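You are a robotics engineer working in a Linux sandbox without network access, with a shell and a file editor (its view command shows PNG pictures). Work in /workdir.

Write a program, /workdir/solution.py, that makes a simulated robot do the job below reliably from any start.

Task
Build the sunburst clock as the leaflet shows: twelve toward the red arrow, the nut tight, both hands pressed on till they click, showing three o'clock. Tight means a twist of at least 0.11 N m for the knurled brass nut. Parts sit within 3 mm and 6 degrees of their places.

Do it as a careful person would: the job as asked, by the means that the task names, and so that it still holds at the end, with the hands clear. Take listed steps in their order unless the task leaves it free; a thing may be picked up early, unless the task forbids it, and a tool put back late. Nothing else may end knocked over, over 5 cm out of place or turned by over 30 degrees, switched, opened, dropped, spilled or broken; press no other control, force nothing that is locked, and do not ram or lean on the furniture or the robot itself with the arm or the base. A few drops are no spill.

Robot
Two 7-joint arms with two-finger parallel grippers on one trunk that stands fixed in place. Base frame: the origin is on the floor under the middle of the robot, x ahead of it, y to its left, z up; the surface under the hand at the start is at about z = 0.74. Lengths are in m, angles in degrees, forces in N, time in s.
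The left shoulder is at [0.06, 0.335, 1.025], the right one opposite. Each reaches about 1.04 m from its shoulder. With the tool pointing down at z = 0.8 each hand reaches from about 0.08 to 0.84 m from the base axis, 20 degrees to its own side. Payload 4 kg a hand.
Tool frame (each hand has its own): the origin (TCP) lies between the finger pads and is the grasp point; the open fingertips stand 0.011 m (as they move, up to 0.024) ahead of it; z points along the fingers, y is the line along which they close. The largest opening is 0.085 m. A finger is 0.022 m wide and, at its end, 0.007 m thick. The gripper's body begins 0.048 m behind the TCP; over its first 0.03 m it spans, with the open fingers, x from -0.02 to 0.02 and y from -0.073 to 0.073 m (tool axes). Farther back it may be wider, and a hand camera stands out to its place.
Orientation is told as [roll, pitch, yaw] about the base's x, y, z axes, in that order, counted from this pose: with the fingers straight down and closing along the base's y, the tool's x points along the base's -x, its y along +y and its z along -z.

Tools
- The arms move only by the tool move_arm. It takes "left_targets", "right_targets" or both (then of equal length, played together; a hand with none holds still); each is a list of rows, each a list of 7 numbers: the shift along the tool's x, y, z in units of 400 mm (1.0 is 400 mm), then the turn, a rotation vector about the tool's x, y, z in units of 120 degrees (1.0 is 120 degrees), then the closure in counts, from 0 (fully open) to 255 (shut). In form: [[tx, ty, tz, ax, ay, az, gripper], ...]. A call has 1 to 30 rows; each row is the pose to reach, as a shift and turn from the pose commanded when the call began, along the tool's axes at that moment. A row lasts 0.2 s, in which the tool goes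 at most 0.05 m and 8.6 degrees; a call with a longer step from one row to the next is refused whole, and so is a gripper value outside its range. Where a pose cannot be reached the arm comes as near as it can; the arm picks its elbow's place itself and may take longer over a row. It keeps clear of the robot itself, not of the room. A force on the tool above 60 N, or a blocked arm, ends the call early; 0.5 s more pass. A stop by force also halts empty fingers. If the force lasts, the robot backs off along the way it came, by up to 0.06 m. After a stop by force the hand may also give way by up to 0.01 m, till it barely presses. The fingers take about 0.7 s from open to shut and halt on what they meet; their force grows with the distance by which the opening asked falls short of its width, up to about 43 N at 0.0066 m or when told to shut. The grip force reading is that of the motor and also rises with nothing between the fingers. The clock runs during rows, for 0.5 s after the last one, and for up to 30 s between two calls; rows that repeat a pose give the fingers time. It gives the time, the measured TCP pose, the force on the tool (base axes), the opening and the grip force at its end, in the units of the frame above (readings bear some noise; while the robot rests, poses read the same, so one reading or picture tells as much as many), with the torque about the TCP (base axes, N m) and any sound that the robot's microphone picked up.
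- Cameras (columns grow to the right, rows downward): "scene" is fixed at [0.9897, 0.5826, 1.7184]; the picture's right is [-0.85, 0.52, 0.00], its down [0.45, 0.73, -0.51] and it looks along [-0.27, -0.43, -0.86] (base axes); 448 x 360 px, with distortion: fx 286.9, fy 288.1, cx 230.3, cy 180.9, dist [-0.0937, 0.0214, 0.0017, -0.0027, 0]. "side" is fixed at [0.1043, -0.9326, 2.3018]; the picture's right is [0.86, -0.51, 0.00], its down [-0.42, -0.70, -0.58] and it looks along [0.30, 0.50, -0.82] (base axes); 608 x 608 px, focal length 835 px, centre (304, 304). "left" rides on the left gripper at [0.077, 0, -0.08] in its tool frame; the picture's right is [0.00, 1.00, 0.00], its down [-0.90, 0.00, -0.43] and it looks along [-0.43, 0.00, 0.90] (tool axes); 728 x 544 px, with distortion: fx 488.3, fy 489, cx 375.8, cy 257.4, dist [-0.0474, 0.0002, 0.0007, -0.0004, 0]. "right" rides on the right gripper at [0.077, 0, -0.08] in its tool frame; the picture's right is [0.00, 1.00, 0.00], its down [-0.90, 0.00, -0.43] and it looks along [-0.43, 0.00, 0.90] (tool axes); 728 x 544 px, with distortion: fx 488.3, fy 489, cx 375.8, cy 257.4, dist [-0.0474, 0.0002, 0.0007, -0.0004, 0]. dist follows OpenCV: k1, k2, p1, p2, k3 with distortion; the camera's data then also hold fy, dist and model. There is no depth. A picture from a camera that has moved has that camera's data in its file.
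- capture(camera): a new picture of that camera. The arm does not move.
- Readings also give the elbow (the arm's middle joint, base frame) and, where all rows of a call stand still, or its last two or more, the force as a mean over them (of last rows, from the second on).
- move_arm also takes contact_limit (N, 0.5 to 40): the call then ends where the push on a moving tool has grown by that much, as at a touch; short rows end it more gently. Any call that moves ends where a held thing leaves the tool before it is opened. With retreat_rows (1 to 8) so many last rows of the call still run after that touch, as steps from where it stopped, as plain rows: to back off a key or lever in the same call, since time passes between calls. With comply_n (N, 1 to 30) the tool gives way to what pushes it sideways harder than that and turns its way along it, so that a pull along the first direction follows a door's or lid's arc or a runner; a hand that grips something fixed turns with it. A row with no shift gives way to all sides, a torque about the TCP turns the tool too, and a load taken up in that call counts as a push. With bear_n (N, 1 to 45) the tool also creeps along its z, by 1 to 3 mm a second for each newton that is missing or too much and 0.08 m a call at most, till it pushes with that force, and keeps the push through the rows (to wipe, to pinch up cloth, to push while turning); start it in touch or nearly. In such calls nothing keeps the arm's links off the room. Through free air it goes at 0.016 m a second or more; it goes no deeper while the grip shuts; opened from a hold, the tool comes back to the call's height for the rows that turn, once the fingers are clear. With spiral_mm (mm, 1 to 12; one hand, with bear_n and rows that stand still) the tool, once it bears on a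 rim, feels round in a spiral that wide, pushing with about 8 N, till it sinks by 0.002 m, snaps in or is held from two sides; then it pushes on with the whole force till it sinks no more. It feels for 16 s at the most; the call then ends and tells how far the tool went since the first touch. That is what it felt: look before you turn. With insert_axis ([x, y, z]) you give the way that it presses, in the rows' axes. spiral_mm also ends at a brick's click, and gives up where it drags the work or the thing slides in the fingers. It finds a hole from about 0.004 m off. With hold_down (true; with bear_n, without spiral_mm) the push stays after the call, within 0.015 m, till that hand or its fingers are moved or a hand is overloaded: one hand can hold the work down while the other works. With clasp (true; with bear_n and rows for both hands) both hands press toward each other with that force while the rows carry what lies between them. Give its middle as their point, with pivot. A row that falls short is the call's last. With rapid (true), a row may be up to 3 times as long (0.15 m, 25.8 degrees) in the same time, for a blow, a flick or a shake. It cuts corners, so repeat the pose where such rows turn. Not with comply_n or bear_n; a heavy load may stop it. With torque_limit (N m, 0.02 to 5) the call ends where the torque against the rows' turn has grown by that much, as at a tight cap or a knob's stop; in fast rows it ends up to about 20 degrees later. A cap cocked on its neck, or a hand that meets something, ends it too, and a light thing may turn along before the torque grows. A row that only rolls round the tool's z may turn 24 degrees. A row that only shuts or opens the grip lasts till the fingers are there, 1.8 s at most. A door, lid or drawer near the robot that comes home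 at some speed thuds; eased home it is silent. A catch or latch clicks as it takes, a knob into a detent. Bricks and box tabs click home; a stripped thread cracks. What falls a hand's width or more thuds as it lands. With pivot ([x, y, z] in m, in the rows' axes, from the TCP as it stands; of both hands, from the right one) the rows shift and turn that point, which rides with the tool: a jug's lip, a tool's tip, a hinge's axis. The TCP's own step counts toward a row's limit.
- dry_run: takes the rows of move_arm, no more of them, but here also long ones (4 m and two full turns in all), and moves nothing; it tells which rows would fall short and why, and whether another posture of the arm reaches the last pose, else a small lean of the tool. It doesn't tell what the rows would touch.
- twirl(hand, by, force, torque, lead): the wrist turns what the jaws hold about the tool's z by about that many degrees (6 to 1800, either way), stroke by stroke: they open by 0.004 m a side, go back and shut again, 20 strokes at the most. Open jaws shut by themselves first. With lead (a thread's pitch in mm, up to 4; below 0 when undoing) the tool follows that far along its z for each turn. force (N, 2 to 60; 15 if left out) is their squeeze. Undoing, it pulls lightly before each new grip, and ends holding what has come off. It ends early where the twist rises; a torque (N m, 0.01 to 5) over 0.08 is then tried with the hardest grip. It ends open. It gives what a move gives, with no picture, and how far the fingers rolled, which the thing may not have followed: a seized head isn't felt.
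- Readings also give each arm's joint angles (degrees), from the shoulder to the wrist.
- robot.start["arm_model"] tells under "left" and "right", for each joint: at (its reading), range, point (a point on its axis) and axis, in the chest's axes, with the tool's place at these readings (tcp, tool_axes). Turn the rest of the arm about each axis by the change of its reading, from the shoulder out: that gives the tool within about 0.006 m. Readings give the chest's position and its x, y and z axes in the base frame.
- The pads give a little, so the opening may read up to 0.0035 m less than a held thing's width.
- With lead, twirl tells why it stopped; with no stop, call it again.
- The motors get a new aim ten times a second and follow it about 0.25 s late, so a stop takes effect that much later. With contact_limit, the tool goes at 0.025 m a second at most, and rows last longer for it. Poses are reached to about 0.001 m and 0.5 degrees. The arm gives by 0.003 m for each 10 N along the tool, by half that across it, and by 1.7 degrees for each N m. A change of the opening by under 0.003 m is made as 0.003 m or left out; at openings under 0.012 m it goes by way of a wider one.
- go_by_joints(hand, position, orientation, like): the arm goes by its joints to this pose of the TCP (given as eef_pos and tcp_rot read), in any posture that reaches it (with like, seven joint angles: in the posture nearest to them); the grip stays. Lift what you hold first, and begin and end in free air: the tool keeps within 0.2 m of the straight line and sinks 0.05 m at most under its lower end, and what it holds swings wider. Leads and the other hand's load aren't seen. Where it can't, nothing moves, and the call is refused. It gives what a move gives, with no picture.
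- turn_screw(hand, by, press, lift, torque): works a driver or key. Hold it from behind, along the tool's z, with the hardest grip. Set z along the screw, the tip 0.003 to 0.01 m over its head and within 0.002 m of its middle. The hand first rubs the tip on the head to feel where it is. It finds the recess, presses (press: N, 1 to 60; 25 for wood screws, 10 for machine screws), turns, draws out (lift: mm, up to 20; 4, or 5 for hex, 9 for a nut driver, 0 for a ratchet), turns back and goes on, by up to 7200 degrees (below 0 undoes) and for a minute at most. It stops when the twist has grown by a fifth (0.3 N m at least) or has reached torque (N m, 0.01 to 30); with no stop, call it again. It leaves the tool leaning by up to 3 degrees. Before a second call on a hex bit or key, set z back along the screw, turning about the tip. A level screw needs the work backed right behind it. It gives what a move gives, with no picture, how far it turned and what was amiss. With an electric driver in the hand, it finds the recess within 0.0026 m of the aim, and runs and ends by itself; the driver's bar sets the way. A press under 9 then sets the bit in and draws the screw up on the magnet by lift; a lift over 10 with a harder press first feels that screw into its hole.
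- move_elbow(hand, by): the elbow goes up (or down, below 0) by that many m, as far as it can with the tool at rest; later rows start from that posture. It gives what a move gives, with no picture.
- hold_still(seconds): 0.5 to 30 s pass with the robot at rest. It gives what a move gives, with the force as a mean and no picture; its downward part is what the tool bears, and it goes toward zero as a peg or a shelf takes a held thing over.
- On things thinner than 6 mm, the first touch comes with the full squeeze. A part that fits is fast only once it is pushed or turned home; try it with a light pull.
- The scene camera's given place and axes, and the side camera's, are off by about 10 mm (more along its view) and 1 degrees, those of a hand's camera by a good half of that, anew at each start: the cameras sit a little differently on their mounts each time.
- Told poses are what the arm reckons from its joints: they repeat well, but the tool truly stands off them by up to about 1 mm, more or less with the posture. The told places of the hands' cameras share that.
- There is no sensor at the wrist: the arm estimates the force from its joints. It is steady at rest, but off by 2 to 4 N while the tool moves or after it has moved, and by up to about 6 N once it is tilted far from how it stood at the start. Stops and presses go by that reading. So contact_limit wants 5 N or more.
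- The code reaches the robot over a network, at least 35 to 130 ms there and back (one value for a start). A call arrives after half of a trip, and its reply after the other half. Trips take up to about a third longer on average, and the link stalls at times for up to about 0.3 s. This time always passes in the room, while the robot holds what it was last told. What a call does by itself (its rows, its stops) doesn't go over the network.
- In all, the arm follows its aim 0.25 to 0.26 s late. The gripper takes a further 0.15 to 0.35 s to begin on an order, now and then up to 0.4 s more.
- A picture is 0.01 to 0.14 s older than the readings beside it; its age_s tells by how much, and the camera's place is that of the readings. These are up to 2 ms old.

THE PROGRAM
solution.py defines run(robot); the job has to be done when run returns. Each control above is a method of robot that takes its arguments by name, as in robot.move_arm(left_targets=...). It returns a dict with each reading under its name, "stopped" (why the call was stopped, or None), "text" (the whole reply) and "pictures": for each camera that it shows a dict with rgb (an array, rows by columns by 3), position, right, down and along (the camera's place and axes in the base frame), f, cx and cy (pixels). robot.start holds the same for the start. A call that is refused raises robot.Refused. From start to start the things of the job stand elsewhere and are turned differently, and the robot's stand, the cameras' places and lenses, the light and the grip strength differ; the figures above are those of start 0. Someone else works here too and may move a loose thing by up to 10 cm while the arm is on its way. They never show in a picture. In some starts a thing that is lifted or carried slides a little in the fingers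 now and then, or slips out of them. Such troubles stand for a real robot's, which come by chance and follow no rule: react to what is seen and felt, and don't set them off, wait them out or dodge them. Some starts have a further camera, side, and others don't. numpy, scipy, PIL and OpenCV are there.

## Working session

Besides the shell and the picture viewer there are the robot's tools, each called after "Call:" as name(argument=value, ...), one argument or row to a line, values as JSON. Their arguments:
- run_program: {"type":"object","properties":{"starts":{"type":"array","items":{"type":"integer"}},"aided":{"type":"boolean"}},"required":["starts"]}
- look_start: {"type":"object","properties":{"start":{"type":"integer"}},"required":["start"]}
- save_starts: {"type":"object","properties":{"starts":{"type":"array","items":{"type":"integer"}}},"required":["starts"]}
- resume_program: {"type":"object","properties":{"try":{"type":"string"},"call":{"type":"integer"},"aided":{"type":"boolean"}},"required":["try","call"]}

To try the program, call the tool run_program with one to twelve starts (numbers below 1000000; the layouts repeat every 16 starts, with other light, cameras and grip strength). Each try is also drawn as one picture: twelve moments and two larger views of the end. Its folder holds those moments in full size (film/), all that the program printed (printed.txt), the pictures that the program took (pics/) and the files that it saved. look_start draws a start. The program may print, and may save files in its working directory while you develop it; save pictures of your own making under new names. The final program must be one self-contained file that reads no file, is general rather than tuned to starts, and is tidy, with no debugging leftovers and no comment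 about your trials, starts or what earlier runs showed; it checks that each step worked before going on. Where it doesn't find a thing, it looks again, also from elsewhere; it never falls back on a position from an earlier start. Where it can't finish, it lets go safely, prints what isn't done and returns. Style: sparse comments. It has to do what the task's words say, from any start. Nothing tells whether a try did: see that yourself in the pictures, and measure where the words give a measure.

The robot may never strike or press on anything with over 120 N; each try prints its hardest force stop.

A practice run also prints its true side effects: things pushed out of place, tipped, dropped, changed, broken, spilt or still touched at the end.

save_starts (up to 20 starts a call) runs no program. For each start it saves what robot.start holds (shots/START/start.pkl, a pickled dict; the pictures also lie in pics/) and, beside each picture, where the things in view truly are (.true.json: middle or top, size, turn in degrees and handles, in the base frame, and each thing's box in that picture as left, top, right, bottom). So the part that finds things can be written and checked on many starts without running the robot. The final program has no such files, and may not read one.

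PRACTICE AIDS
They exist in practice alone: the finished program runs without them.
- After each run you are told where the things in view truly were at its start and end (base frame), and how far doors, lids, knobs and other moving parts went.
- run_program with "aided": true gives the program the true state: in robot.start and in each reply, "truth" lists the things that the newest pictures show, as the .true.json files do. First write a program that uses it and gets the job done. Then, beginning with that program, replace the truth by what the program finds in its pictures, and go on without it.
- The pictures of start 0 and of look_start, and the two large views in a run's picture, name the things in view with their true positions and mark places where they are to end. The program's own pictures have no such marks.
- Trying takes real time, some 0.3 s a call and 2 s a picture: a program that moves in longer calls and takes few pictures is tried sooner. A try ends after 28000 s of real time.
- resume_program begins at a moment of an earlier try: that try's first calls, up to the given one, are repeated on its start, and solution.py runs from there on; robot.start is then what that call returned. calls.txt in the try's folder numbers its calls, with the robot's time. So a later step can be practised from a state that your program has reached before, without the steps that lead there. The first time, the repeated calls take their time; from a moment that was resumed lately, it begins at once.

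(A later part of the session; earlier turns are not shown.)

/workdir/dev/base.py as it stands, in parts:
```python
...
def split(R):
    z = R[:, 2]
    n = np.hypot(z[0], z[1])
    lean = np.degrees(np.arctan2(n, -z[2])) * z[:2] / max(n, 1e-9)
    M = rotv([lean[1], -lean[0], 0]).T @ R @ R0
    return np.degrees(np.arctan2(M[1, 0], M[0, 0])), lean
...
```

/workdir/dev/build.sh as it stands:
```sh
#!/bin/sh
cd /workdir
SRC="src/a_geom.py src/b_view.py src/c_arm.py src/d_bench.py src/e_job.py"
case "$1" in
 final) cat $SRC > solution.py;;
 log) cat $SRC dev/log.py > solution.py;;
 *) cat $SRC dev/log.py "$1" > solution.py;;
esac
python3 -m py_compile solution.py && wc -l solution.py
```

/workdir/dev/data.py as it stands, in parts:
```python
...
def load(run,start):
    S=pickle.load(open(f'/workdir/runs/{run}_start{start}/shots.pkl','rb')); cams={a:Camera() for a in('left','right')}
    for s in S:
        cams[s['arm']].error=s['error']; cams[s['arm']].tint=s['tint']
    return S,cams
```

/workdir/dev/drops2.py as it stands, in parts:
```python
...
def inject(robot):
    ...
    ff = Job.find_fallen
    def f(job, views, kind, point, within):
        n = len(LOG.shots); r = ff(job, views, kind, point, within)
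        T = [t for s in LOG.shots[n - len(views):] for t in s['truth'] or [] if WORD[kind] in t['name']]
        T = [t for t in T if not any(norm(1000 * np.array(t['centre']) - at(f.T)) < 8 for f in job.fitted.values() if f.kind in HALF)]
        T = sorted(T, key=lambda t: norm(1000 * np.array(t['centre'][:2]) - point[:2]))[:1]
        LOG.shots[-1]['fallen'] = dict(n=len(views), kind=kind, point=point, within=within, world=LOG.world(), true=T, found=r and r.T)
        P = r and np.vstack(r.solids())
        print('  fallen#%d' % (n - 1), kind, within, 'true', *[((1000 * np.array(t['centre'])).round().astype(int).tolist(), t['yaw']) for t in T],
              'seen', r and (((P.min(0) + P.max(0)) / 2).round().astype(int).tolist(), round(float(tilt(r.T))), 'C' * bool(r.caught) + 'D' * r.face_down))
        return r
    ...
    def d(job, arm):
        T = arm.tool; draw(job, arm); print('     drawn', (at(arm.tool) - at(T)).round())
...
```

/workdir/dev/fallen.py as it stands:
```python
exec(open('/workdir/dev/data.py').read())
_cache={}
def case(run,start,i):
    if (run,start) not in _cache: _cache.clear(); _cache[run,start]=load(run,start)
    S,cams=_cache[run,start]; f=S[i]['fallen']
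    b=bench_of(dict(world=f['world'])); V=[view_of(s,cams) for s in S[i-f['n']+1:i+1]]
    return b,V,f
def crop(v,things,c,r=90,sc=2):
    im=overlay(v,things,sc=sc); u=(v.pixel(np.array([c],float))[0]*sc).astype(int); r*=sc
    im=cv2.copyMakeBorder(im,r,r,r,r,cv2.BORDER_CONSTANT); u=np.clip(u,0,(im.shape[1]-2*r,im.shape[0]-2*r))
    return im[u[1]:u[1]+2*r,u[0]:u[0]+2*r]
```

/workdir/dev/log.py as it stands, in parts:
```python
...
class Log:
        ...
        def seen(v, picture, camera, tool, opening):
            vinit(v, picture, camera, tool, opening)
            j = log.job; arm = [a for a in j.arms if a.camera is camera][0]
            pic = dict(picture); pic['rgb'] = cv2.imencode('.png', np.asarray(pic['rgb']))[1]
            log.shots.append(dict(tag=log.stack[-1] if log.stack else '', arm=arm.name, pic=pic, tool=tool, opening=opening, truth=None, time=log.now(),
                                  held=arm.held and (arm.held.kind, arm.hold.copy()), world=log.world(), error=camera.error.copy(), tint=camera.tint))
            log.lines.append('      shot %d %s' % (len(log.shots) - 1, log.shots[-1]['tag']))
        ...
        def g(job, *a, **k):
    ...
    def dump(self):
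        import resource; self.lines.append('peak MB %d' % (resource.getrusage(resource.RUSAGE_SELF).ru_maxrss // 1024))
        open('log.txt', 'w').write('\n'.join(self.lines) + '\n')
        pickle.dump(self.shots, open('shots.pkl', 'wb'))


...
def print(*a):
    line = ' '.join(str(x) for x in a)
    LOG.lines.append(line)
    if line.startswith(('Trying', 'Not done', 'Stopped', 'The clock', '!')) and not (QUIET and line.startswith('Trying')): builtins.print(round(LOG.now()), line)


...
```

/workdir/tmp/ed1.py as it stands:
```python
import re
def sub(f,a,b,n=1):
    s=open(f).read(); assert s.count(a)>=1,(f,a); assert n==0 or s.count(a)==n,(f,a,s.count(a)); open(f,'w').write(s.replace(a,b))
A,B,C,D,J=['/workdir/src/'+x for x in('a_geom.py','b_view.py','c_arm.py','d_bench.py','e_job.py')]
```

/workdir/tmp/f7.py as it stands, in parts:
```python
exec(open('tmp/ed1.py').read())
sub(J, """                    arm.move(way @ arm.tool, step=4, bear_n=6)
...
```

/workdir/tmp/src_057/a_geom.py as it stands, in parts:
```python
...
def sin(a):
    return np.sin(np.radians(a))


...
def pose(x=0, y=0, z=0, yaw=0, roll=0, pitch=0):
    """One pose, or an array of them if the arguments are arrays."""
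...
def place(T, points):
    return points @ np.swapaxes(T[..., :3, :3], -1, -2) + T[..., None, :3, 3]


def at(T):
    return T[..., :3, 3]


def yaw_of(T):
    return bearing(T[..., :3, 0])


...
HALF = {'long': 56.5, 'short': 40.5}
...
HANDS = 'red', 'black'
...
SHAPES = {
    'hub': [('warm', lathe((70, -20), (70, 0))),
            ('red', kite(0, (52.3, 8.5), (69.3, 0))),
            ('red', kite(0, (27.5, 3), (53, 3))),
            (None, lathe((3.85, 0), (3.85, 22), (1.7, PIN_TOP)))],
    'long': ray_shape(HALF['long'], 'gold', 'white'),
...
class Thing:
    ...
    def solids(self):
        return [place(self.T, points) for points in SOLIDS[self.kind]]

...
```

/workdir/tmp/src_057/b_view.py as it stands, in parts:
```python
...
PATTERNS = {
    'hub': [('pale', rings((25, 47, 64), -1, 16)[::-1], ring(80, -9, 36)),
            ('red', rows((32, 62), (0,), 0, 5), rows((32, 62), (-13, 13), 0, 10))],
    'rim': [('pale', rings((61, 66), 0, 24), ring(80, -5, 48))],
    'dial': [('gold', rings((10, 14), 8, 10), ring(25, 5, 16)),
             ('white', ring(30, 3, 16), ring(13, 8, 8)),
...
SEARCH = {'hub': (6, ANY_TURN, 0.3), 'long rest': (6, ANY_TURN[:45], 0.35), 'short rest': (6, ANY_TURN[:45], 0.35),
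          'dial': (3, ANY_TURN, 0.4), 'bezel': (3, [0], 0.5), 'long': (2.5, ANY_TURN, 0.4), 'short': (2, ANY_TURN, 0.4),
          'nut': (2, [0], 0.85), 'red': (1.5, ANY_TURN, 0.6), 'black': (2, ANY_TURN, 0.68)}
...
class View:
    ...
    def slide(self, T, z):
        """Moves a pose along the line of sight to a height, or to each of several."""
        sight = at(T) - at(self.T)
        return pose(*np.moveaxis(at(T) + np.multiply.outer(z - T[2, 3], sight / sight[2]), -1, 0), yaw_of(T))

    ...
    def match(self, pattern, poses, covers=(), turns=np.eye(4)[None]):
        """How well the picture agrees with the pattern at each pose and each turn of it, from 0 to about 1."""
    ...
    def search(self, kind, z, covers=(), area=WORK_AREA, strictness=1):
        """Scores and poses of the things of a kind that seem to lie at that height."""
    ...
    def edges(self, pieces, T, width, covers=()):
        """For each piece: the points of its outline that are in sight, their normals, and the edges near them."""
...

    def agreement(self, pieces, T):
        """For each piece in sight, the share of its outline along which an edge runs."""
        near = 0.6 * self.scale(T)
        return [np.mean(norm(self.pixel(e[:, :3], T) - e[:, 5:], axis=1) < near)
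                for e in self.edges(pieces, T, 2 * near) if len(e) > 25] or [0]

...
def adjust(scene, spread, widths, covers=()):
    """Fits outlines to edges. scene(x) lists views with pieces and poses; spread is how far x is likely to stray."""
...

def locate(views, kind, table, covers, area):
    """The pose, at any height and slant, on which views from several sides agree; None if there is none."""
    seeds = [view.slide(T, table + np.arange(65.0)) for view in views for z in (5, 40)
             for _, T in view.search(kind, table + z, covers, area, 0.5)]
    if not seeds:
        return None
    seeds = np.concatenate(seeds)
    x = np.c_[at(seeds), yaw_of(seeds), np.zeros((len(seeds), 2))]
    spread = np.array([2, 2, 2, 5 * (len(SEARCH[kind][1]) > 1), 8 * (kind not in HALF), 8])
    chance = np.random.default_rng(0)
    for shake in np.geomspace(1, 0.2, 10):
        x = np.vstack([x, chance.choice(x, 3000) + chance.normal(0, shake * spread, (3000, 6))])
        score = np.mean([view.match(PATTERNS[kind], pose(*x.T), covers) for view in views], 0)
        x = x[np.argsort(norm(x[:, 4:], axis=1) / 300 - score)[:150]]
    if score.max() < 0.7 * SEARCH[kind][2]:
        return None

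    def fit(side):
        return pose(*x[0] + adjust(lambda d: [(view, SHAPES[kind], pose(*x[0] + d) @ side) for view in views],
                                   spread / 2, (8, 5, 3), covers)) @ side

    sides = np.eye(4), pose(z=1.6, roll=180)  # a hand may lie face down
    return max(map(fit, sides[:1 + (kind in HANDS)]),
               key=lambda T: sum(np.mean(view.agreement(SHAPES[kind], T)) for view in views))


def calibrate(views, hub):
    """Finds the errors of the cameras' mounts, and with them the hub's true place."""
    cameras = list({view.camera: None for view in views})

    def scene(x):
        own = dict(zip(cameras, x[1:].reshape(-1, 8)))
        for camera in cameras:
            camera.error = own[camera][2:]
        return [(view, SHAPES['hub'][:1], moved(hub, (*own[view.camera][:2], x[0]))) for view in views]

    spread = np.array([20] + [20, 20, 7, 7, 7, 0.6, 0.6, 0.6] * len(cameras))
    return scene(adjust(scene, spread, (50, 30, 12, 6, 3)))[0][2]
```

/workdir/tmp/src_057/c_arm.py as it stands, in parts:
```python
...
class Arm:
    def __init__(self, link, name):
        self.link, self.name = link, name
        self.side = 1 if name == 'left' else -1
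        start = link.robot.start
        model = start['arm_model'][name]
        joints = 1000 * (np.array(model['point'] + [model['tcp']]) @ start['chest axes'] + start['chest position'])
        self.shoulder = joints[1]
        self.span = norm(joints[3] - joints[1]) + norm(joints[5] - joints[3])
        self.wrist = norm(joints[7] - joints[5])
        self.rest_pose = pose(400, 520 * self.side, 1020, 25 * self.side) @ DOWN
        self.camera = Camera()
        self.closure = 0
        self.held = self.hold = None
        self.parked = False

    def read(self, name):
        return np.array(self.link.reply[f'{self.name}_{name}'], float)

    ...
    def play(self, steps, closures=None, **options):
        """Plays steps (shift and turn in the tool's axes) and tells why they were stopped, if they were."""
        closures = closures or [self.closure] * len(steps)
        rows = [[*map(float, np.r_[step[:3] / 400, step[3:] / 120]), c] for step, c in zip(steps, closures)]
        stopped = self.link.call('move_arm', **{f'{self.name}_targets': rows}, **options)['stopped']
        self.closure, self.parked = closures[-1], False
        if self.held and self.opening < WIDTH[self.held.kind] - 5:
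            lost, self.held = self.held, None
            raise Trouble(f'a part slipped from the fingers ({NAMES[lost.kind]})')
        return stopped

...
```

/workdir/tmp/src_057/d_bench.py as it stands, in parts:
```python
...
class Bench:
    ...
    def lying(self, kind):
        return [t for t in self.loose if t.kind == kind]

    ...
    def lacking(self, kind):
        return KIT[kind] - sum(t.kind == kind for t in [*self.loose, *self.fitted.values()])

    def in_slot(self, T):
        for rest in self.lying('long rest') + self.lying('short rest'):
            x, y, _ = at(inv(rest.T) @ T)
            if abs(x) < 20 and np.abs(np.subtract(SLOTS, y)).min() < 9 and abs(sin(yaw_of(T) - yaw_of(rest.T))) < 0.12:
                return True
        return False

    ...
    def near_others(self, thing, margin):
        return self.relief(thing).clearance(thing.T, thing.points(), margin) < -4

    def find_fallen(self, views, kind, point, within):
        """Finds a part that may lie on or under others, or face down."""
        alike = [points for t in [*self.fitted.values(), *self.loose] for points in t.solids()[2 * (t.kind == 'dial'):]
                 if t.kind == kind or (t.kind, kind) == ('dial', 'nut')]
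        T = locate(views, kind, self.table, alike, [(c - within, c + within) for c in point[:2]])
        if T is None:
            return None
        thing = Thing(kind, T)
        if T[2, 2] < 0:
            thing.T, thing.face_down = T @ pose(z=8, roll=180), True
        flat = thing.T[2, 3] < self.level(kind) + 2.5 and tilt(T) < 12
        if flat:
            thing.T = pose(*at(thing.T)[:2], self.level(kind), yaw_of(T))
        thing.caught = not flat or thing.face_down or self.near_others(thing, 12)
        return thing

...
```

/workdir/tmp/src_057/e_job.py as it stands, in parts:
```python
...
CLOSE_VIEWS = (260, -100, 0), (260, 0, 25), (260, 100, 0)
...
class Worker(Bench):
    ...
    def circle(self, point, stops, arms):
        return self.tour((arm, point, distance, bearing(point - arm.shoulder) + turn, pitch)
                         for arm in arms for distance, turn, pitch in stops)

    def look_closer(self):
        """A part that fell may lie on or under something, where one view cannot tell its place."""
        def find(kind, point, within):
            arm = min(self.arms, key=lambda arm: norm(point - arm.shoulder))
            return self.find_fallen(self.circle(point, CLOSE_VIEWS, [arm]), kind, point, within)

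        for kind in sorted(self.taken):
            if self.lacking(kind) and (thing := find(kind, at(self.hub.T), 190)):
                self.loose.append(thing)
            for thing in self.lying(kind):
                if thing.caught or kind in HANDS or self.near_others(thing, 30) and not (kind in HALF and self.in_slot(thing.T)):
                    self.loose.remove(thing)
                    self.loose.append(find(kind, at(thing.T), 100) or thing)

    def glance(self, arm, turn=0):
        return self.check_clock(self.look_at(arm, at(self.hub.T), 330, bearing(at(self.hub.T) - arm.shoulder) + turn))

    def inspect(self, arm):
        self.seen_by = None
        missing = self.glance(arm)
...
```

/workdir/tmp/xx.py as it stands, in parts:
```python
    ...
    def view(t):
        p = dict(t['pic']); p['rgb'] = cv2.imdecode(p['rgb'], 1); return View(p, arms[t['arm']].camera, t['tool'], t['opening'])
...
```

View /workdir/v/a.png

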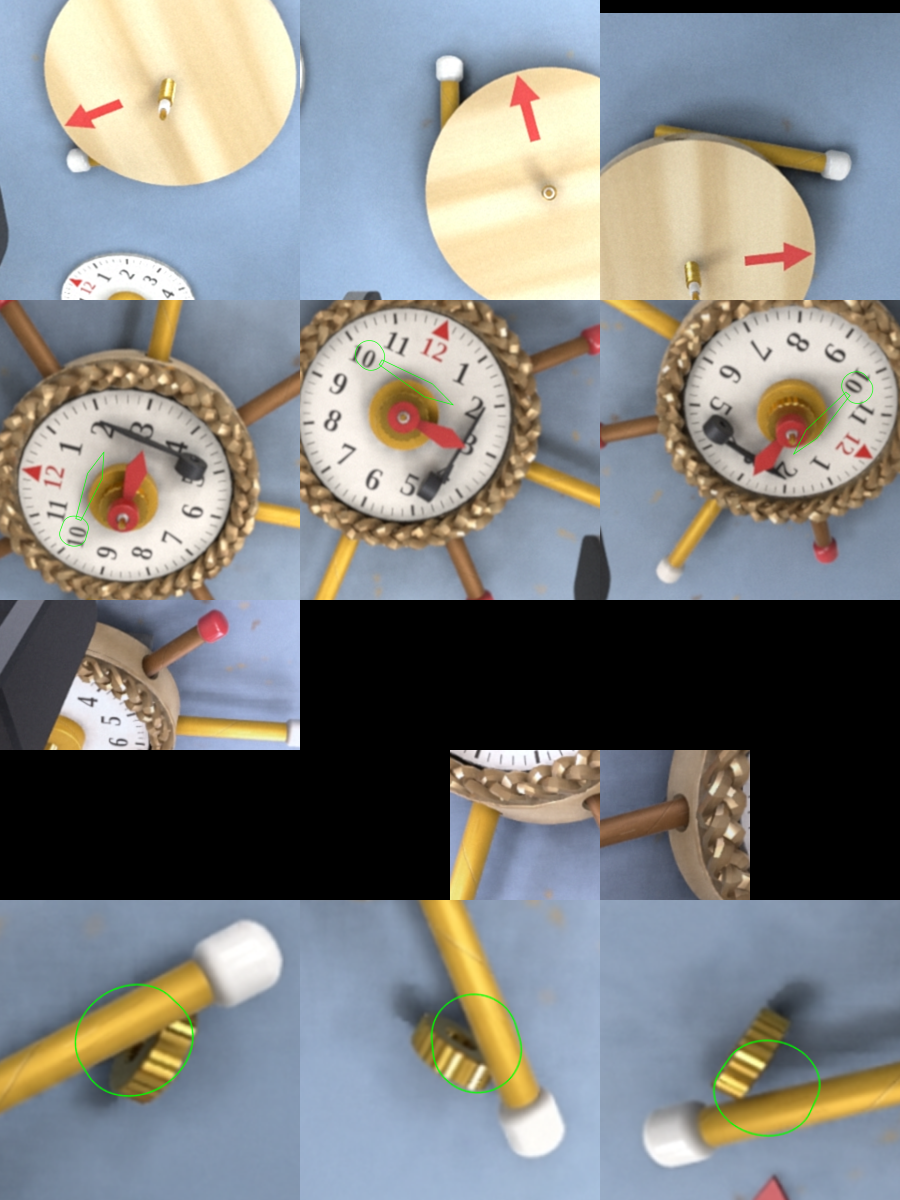

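```bash
cd /workdir && cat > tmp/f8.py <<'EOF'
exec(open('tmp/ed1.py').read())
s = open(B).read()
a, b = s.index("def locate("), s.index("def calibrate(")
s = s[:a] + '''def locate(views, kind, heights, covers, area):
    """The pose, at any slant, on which views from several sides agree best, and the share of its outline that they show."""
    seeds = [view.slide(T, heights) for view in views for z in heights[5::35] for _, T in view.search(kind, z, covers, area, 0.5)]
    if not seeds:
        return 0, None
    seeds = np.concatenate(seeds)
    x = np.c_[at(seeds), yaw_of(seeds), np.zeros((len(seeds), 2))]
    spread = np.array([2, 2, 2, 5 * (len(SEARCH[kind][1]) > 1), 8 * (kind not in HALF), 8])
    chance = np.random.default_rng(0)
    for shake in np.geomspace(1, 0.2, 10):
        x = np.vstack([x, chance.choice(x, 3000) + chance.normal(0, shake * spread, (3000, 6))])
        score = np.mean([view.match(PATTERNS[kind], pose(*x.T), covers) for view in views], 0)
        x = x[np.argsort(norm(x[:, 4:], axis=1) / 300 - score)[:150]]

    def fit(roll):
        start = pose(*x[0]) @ pose(z=0.8 + 5 * abs(sin(roll)), roll=roll) @ pose(z=-0.8)
        T = start @ pose(*adjust(lambda d: [(view, SHAPES[kind], start @ pose(*d)) for view in views], spread / 2, (8, 5, 3), covers))
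        DEBUG.append((roll, score.max(), [np.round(view.agreement(SHAPES[kind], T, covers), 2) for view in views]))
        return np.mean([np.mean(view.agreement(SHAPES[kind], T, covers)) for view in views]), T

    return max(map(fit, (0, 180, 90, -90) if kind in HANDS else (0,)), key=lambda found: found[0])


''' + s[b:]
open(B, 'w').write(s)
sub(B, "    def agreement(self, pieces, T):", "    def agreement(self, pieces, T, covers=()):")
sub(B, "self.edges(pieces, T, 2 * near) if", "self.edges(pieces, T, 2 * near, covers) if")
EOF
python3 tmp/f8.py; cat > dev/t_fallen.py <<'EOF'
exec(open('/workdir/dev/fallen.py').read())
DEBUG=[]
def cases(runs):
    for run,st in runs:
        S,_=load(run,st); seen=set()
        for i,s in enumerate(S):
            f=s.get('fallen')
            if f:
                key=(f['kind'],f['within'],tuple(np.round(np.array(f['true'][0]['centre'])*100)) if f['true'] else None,tuple(np.round(f['point']/40)))
                if key not in seen: seen.add(key); yield run,st,i
RUNS_=[('051',s) for s in (1001,1002,1004,1007)]+[('057',s) for s in (1000,1003,1006,1009,1010,1013)]
if __name__=='__main__':
    part=int(sys.argv[1]); out=[]
    for run,st,i in cases(RUNS_[part::2]):
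        b,V,f=case(run,st,i); kind=f['kind']; area=[(c-f['within'],c+f['within']) for c in f['point'][:2]]
        alike=[p for t in [*b.fitted.values(),*b.loose] for p in t.solids()[2*(t.kind=='dial'):] if t.kind==kind or (t.kind,kind)==('dial','nut')]
        over=[p for t in [b.hub,*b.fitted.values()] for p in t.solids()]
        row=dict(id=(run,st,i),kind=kind,within=f['within'],true=f['true'] and 1000*np.array(f['true'][0]['centre']))
        for name,h,cov in (('over',np.arange(65.),alike),('under',np.arange(12.),alike+over)):
            DEBUG.clear(); q,T=locate(V,kind,b.table+h,cov,area)
            if T is None: row[name]=None; continue
            P=np.vstack(Thing(kind,T).solids()); row[name]=dict(q=q,T=T,mid=(P.min(0)+P.max(0))/2,dbg=list(DEBUG))
        out.append(row)
    pickle.dump(out,open(f'/workdir/tmp/fallen{part}.pkl','wb'))
EOF
export OMP_NUM_THREADS=1; time (python3 dev/t_fallen.py 0 & python3 dev/t_fallen.py 1; wait)
cat > tmp/t.py <<'EOF'
import pickle,numpy as np
R=pickle.load(open('tmp/fallen0.pkl','rb'))+pickle.load(open('tmp/fallen1.pkl','rb'))
for kind in 'long short dial bezel nut red black'.split():
  for name in ('over','under'):
    good,bad=[],[]
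    for r in R:
        if r['kind']!=kind or not r[name]: continue
        o=r[name]; e=np.linalg.norm(o['mid']-r['true']) if len(r['true']) else 99
        (good if e<6.5 else bad).append((round(o['q'],2),round(float(o['dbg'][0][1]),2),r['id'][1]%100,r['id'][2],round(e)))
    print(kind,name,len(good),'good',*[g[:2] for g in sorted(good)[:4]],'| bad',*sorted(bad)[::-1][:5])
EOF
python3 tmp/t.py | sed 's/np.float64//g; s/[(]\([0-9.]*\)[)]/\1/g; s/, / /g'
```

```text
long over 10 good (0.81 0.72) (0.84 1.0) (0.88 1.0) (0.88 1.0) | bad
long under 9 good (0.85 1.0) (0.87 1.0) (0.89 1.0) (0.9 1.0) | bad
short over 10 good (0.5 0.45) (0.69 1.3) (0.72 1.3) (0.75 1.29) | bad
short under 9 good (0.43 0.4) (0.68 1.3) (0.72 1.3) (0.75 1.29) | bad (0.33 0.43 4 72 8)
dial over 11 good (0.87 1.0) (0.88 1.0) (0.89 1.0) (0.92 1.0) | bad
dial under 2 good (0.95 1.0) (0.97 1.0) | bad (0.34 0.57 10 67 10) (0.17 0.33 2 67 23) (0.17 0.27 2 90 22) (0.16 0.28 6 83 29) (0.1 0.18 0 106 27)
bezel over 10 good (0.41 1.0) (0.45 0.94) (0.45 0.99) (0.48 0.98) | bad
bezel under 10 good (0.4 0.97) (0.4 1.0) (0.45 1.0) (0.48 0.99) | bad
nut over 15 good (0.47 1.01) (0.6 1.03) (0.69 1.03) (0.72 1.01) | bad (0.22 1.01 13 193 12) (0.2 1.03 13 252 8) (0.19 0.56 2 128 432) (0.18 1.02 13 249 11) (0.17 1.03 13 207 10)
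nut under 13 good (0.17 0.86) (0.2 0.88) (0.21 0.96) (0.24 0.86) | bad (0.3 0.98 13 196 8) (0.2 0.56 2 128 432) (0.19 0.56 9 166 218) (0.16 0.56 9 150 218) (0.02 0.39 6 134 24)
red over 29 good (0.59 0.98) (0.66 0.67) (0.68 0.99) (0.83 1.0) | bad
red under 23 good (0.57 0.94) (0.62 1.0) (0.8 1.0) (0.87 1.0) | bad (0.05 0.25 10 159 63) (0.02 0.23 6 189 67) (0.01 0.27 6 192 68)
black over 10 good (0.7 1.0) (0.73 0.88) (0.77 0.99) (0.8 1.0) | bad (0.32 0.42 6 266 78) (0.28 0.55 6 255 47) (0.28 0.51 6 252 45)
black under 10 good (0.71 1.0) (0.76 0.99) (0.79 1.0) (0.82 1.0) | bad (0.29 0.36 6 252 77) (0.24 0.24 6 255 84) (0.23 0.41 6 266 80)
real	3m54.677s
user	4m59.892s
sys	0m2.528s
```

```bash
cd /workdir && cat > tmp/t.py <<'EOF'
import pickle,numpy as np
R=pickle.load(open('tmp/fallen0.pkl','rb'))+pickle.load(open('tmp/fallen1.pkl','rb'))
for r in R:
    o=r['over']
    if r['kind'] in('red','black') and o and o['q']>0.36:
        q=[np.mean([np.mean(a) for a in d[2]]) for d in o['dbg']]
        if sorted(q)[-1]-sorted(q)[-2]<0.2 or np.argmax(q)>1: print(r['id'],r['kind'],np.round(q,2),round(o['T'][2,2],2),r['true'])
EOF
python3 tmp/t.py; cat > tmp/f9.py <<'EOF'
exec(open('tmp/ed1.py').read())
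sub(B, """def locate(views, kind, heights, covers, area):
    \"\"\"The pose, at any slant, on which views from several sides agree best, and the share of its outline that they show.\"\"\"
    seeds = [view.slide(T, heights) for view in views for z in heights[5::35] for _, T in view.search(kind, z, covers, area, 0.5)]
    if not seeds:
        return 0, None
""", """def locate(views, kind, table, covers, area):
    \"\"\"The pose, at any height and slant, on which views from several sides agree; None if there is none.\"\"\"
    seeds = [view.slide(T, table + np.arange(65.0)) for view in views for z in (5, 40)
             for _, T in view.search(kind, table + z, covers, area, 0.5)]
    if not seeds:
        return None
""")
sub(B, """        DEBUG.append((roll, score.max(), [np.round(view.agreement(SHAPES[kind], T, covers), 2) for view in views]))
""", "")
sub(B, """    return max(map(fit, (0, 180, 90, -90) if kind in HANDS else (0,)), key=lambda found: found[0])
""", """    agreement, T = max(map(fit, (0, 180, 90, -90) if kind in HANDS else (0,)), key=lambda found: found[0])
    return T if agreement > 0.36 else None
""")
sub(C, """        self.held = self.hold = None
""", """        self.held = self.hold = None
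        self.slips = []  # where a part left the fingers
""")
sub(C, """            lost, self.held = self.held, None
""", """            lost, self.held = self.held, None
            self.slips.append(at(self.tool) * (1, 1, 0))
""")
s = open(J).read()
a, b = s.index("    def look_closer("), s.index("    def glance(")
s = s[:a] + '''    def look_closer(self):
        """A part that fell may lie on or under something, where one view cannot tell its place."""
        for kind in sorted(self.taken):
            for thing in self.lying(kind):
                if kind in HANDS or self.near_others(thing, 30) and not (kind in HALF and self.in_slot(thing.T)):
                    self.loose.remove(thing)
                    self.loose.append(self.seek(kind, at(thing.T)) or thing)
            if self.lacking(kind) and (thing := self.seek(kind)):
                self.loose.append(thing)

    def seek(self, kind, *points):
        """Looks for a part from three sides: at these points, where parts have slipped, and on the clock."""
        for point in [*points, *[point for arm in self.arms for point in arm.slips[-1:]], at(self.hub.T)]:
            point = np.array([*point[:2], self.table + 20])
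            arm = min(self.arms, key=lambda arm: norm(point - arm.shoulder))
            if thing := self.find_fallen(self.circle(point, CLOSE_VIEWS, [arm]), kind, point):
                return thing

''' + s[b:]
open(J, 'w').write(s)
sub(C, "self.slips.append(at(self.tool) * (1, 1, 0))", "self.slips.append(at(self.tool))")
sub(D, "def find_fallen(self, views, kind, point, within):", "def find_fallen(self, views, kind, point):")
sub(D, "[(c - within, c + within) for c in point[:2]])", "[(c - 170, c + 170) for c in point[:2]])")
EOF
python3 tmp/f9.py
sed -i "s/def f(job, views, kind, point, within):/def f(job, views, kind, point, within=170):/; s/r = ff(job, views, kind, point, within)/r = ff(job, views, kind, point)/" dev/drops2.py; dev/build.sh log
```

```text
('057', 1000, 232) red [0.84 0.87 0.22 0.26] -1.0 [674.  11. 791.]
('057', 1000, 235) red [0.99 0.87 0.33 0.22] 0.97 [674.  11. 791.]
('057', 1000, 253) red [0.61 0.66 0.19 0.15] -0.99 [719. 131. 744.]
('057', 1000, 261) red [0.88 0.74 0.25 0.23] 1.0 [724. 142. 744.]
('057', 1000, 269) red [0.96 0.79 0.28 0.4 ] 1.0 [750. 265. 744.]
('057', 1000, 279) red [0.39 0.23 0.58 0.33] -0.22 [713. 161. 746.]
('057', 1000, 287) red [0.41 0.24 0.68 0.33] -0.18 [725. 172. 746.]
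('057', 1000, 311) red [0.8  0.98 0.26 0.43] -1.0 [736. 327. 744.]
('057', 1000, 355) black [0.72 0.61 0.25 0.28] 1.0 [761. -42. 744.]
('057', 1000, 363) black [0.7  0.52 0.33 0.41] 1.0 [ 758. -200.  744.]
('057', 1006, 220) red [0.83 0.92 0.18 0.22] -1.0 [ 646. -198.  744.]
('057', 1010, 180) red [0.83 0.72 0.23 0.42] 1.0 [ 723. -128.  744.]
('057', 1010, 214) black [0.77 0.76 0.28 0.23] 0.98 [756. -82. 744.]
1830 solution.py
```

```bash
cd /workdir; ls; wc -l src/*.py; cat dev/build.sh
```

```text
__pycache__
dev
pics
runs
shots
solution.py
src
start0
tmp
v
  282 src/a_geom.py
  294 src/b_view.py
  169 src/c_arm.py
  200 src/d_bench.py
  765 src/e_job.py
 1710 total
#!/bin/sh
cd /workdir
SRC="src/a_geom.py src/b_view.py src/c_arm.py src/d_bench.py src/e_job.py"
case "$1" in
 final) cat $SRC > solution.py;;
 log) cat $SRC dev/log.py > solution.py;;
 *) cat $SRC dev/log.py "$1" > solution.py;;
esac
python3 -m py_compile solution.py && wc -l solution.py
```

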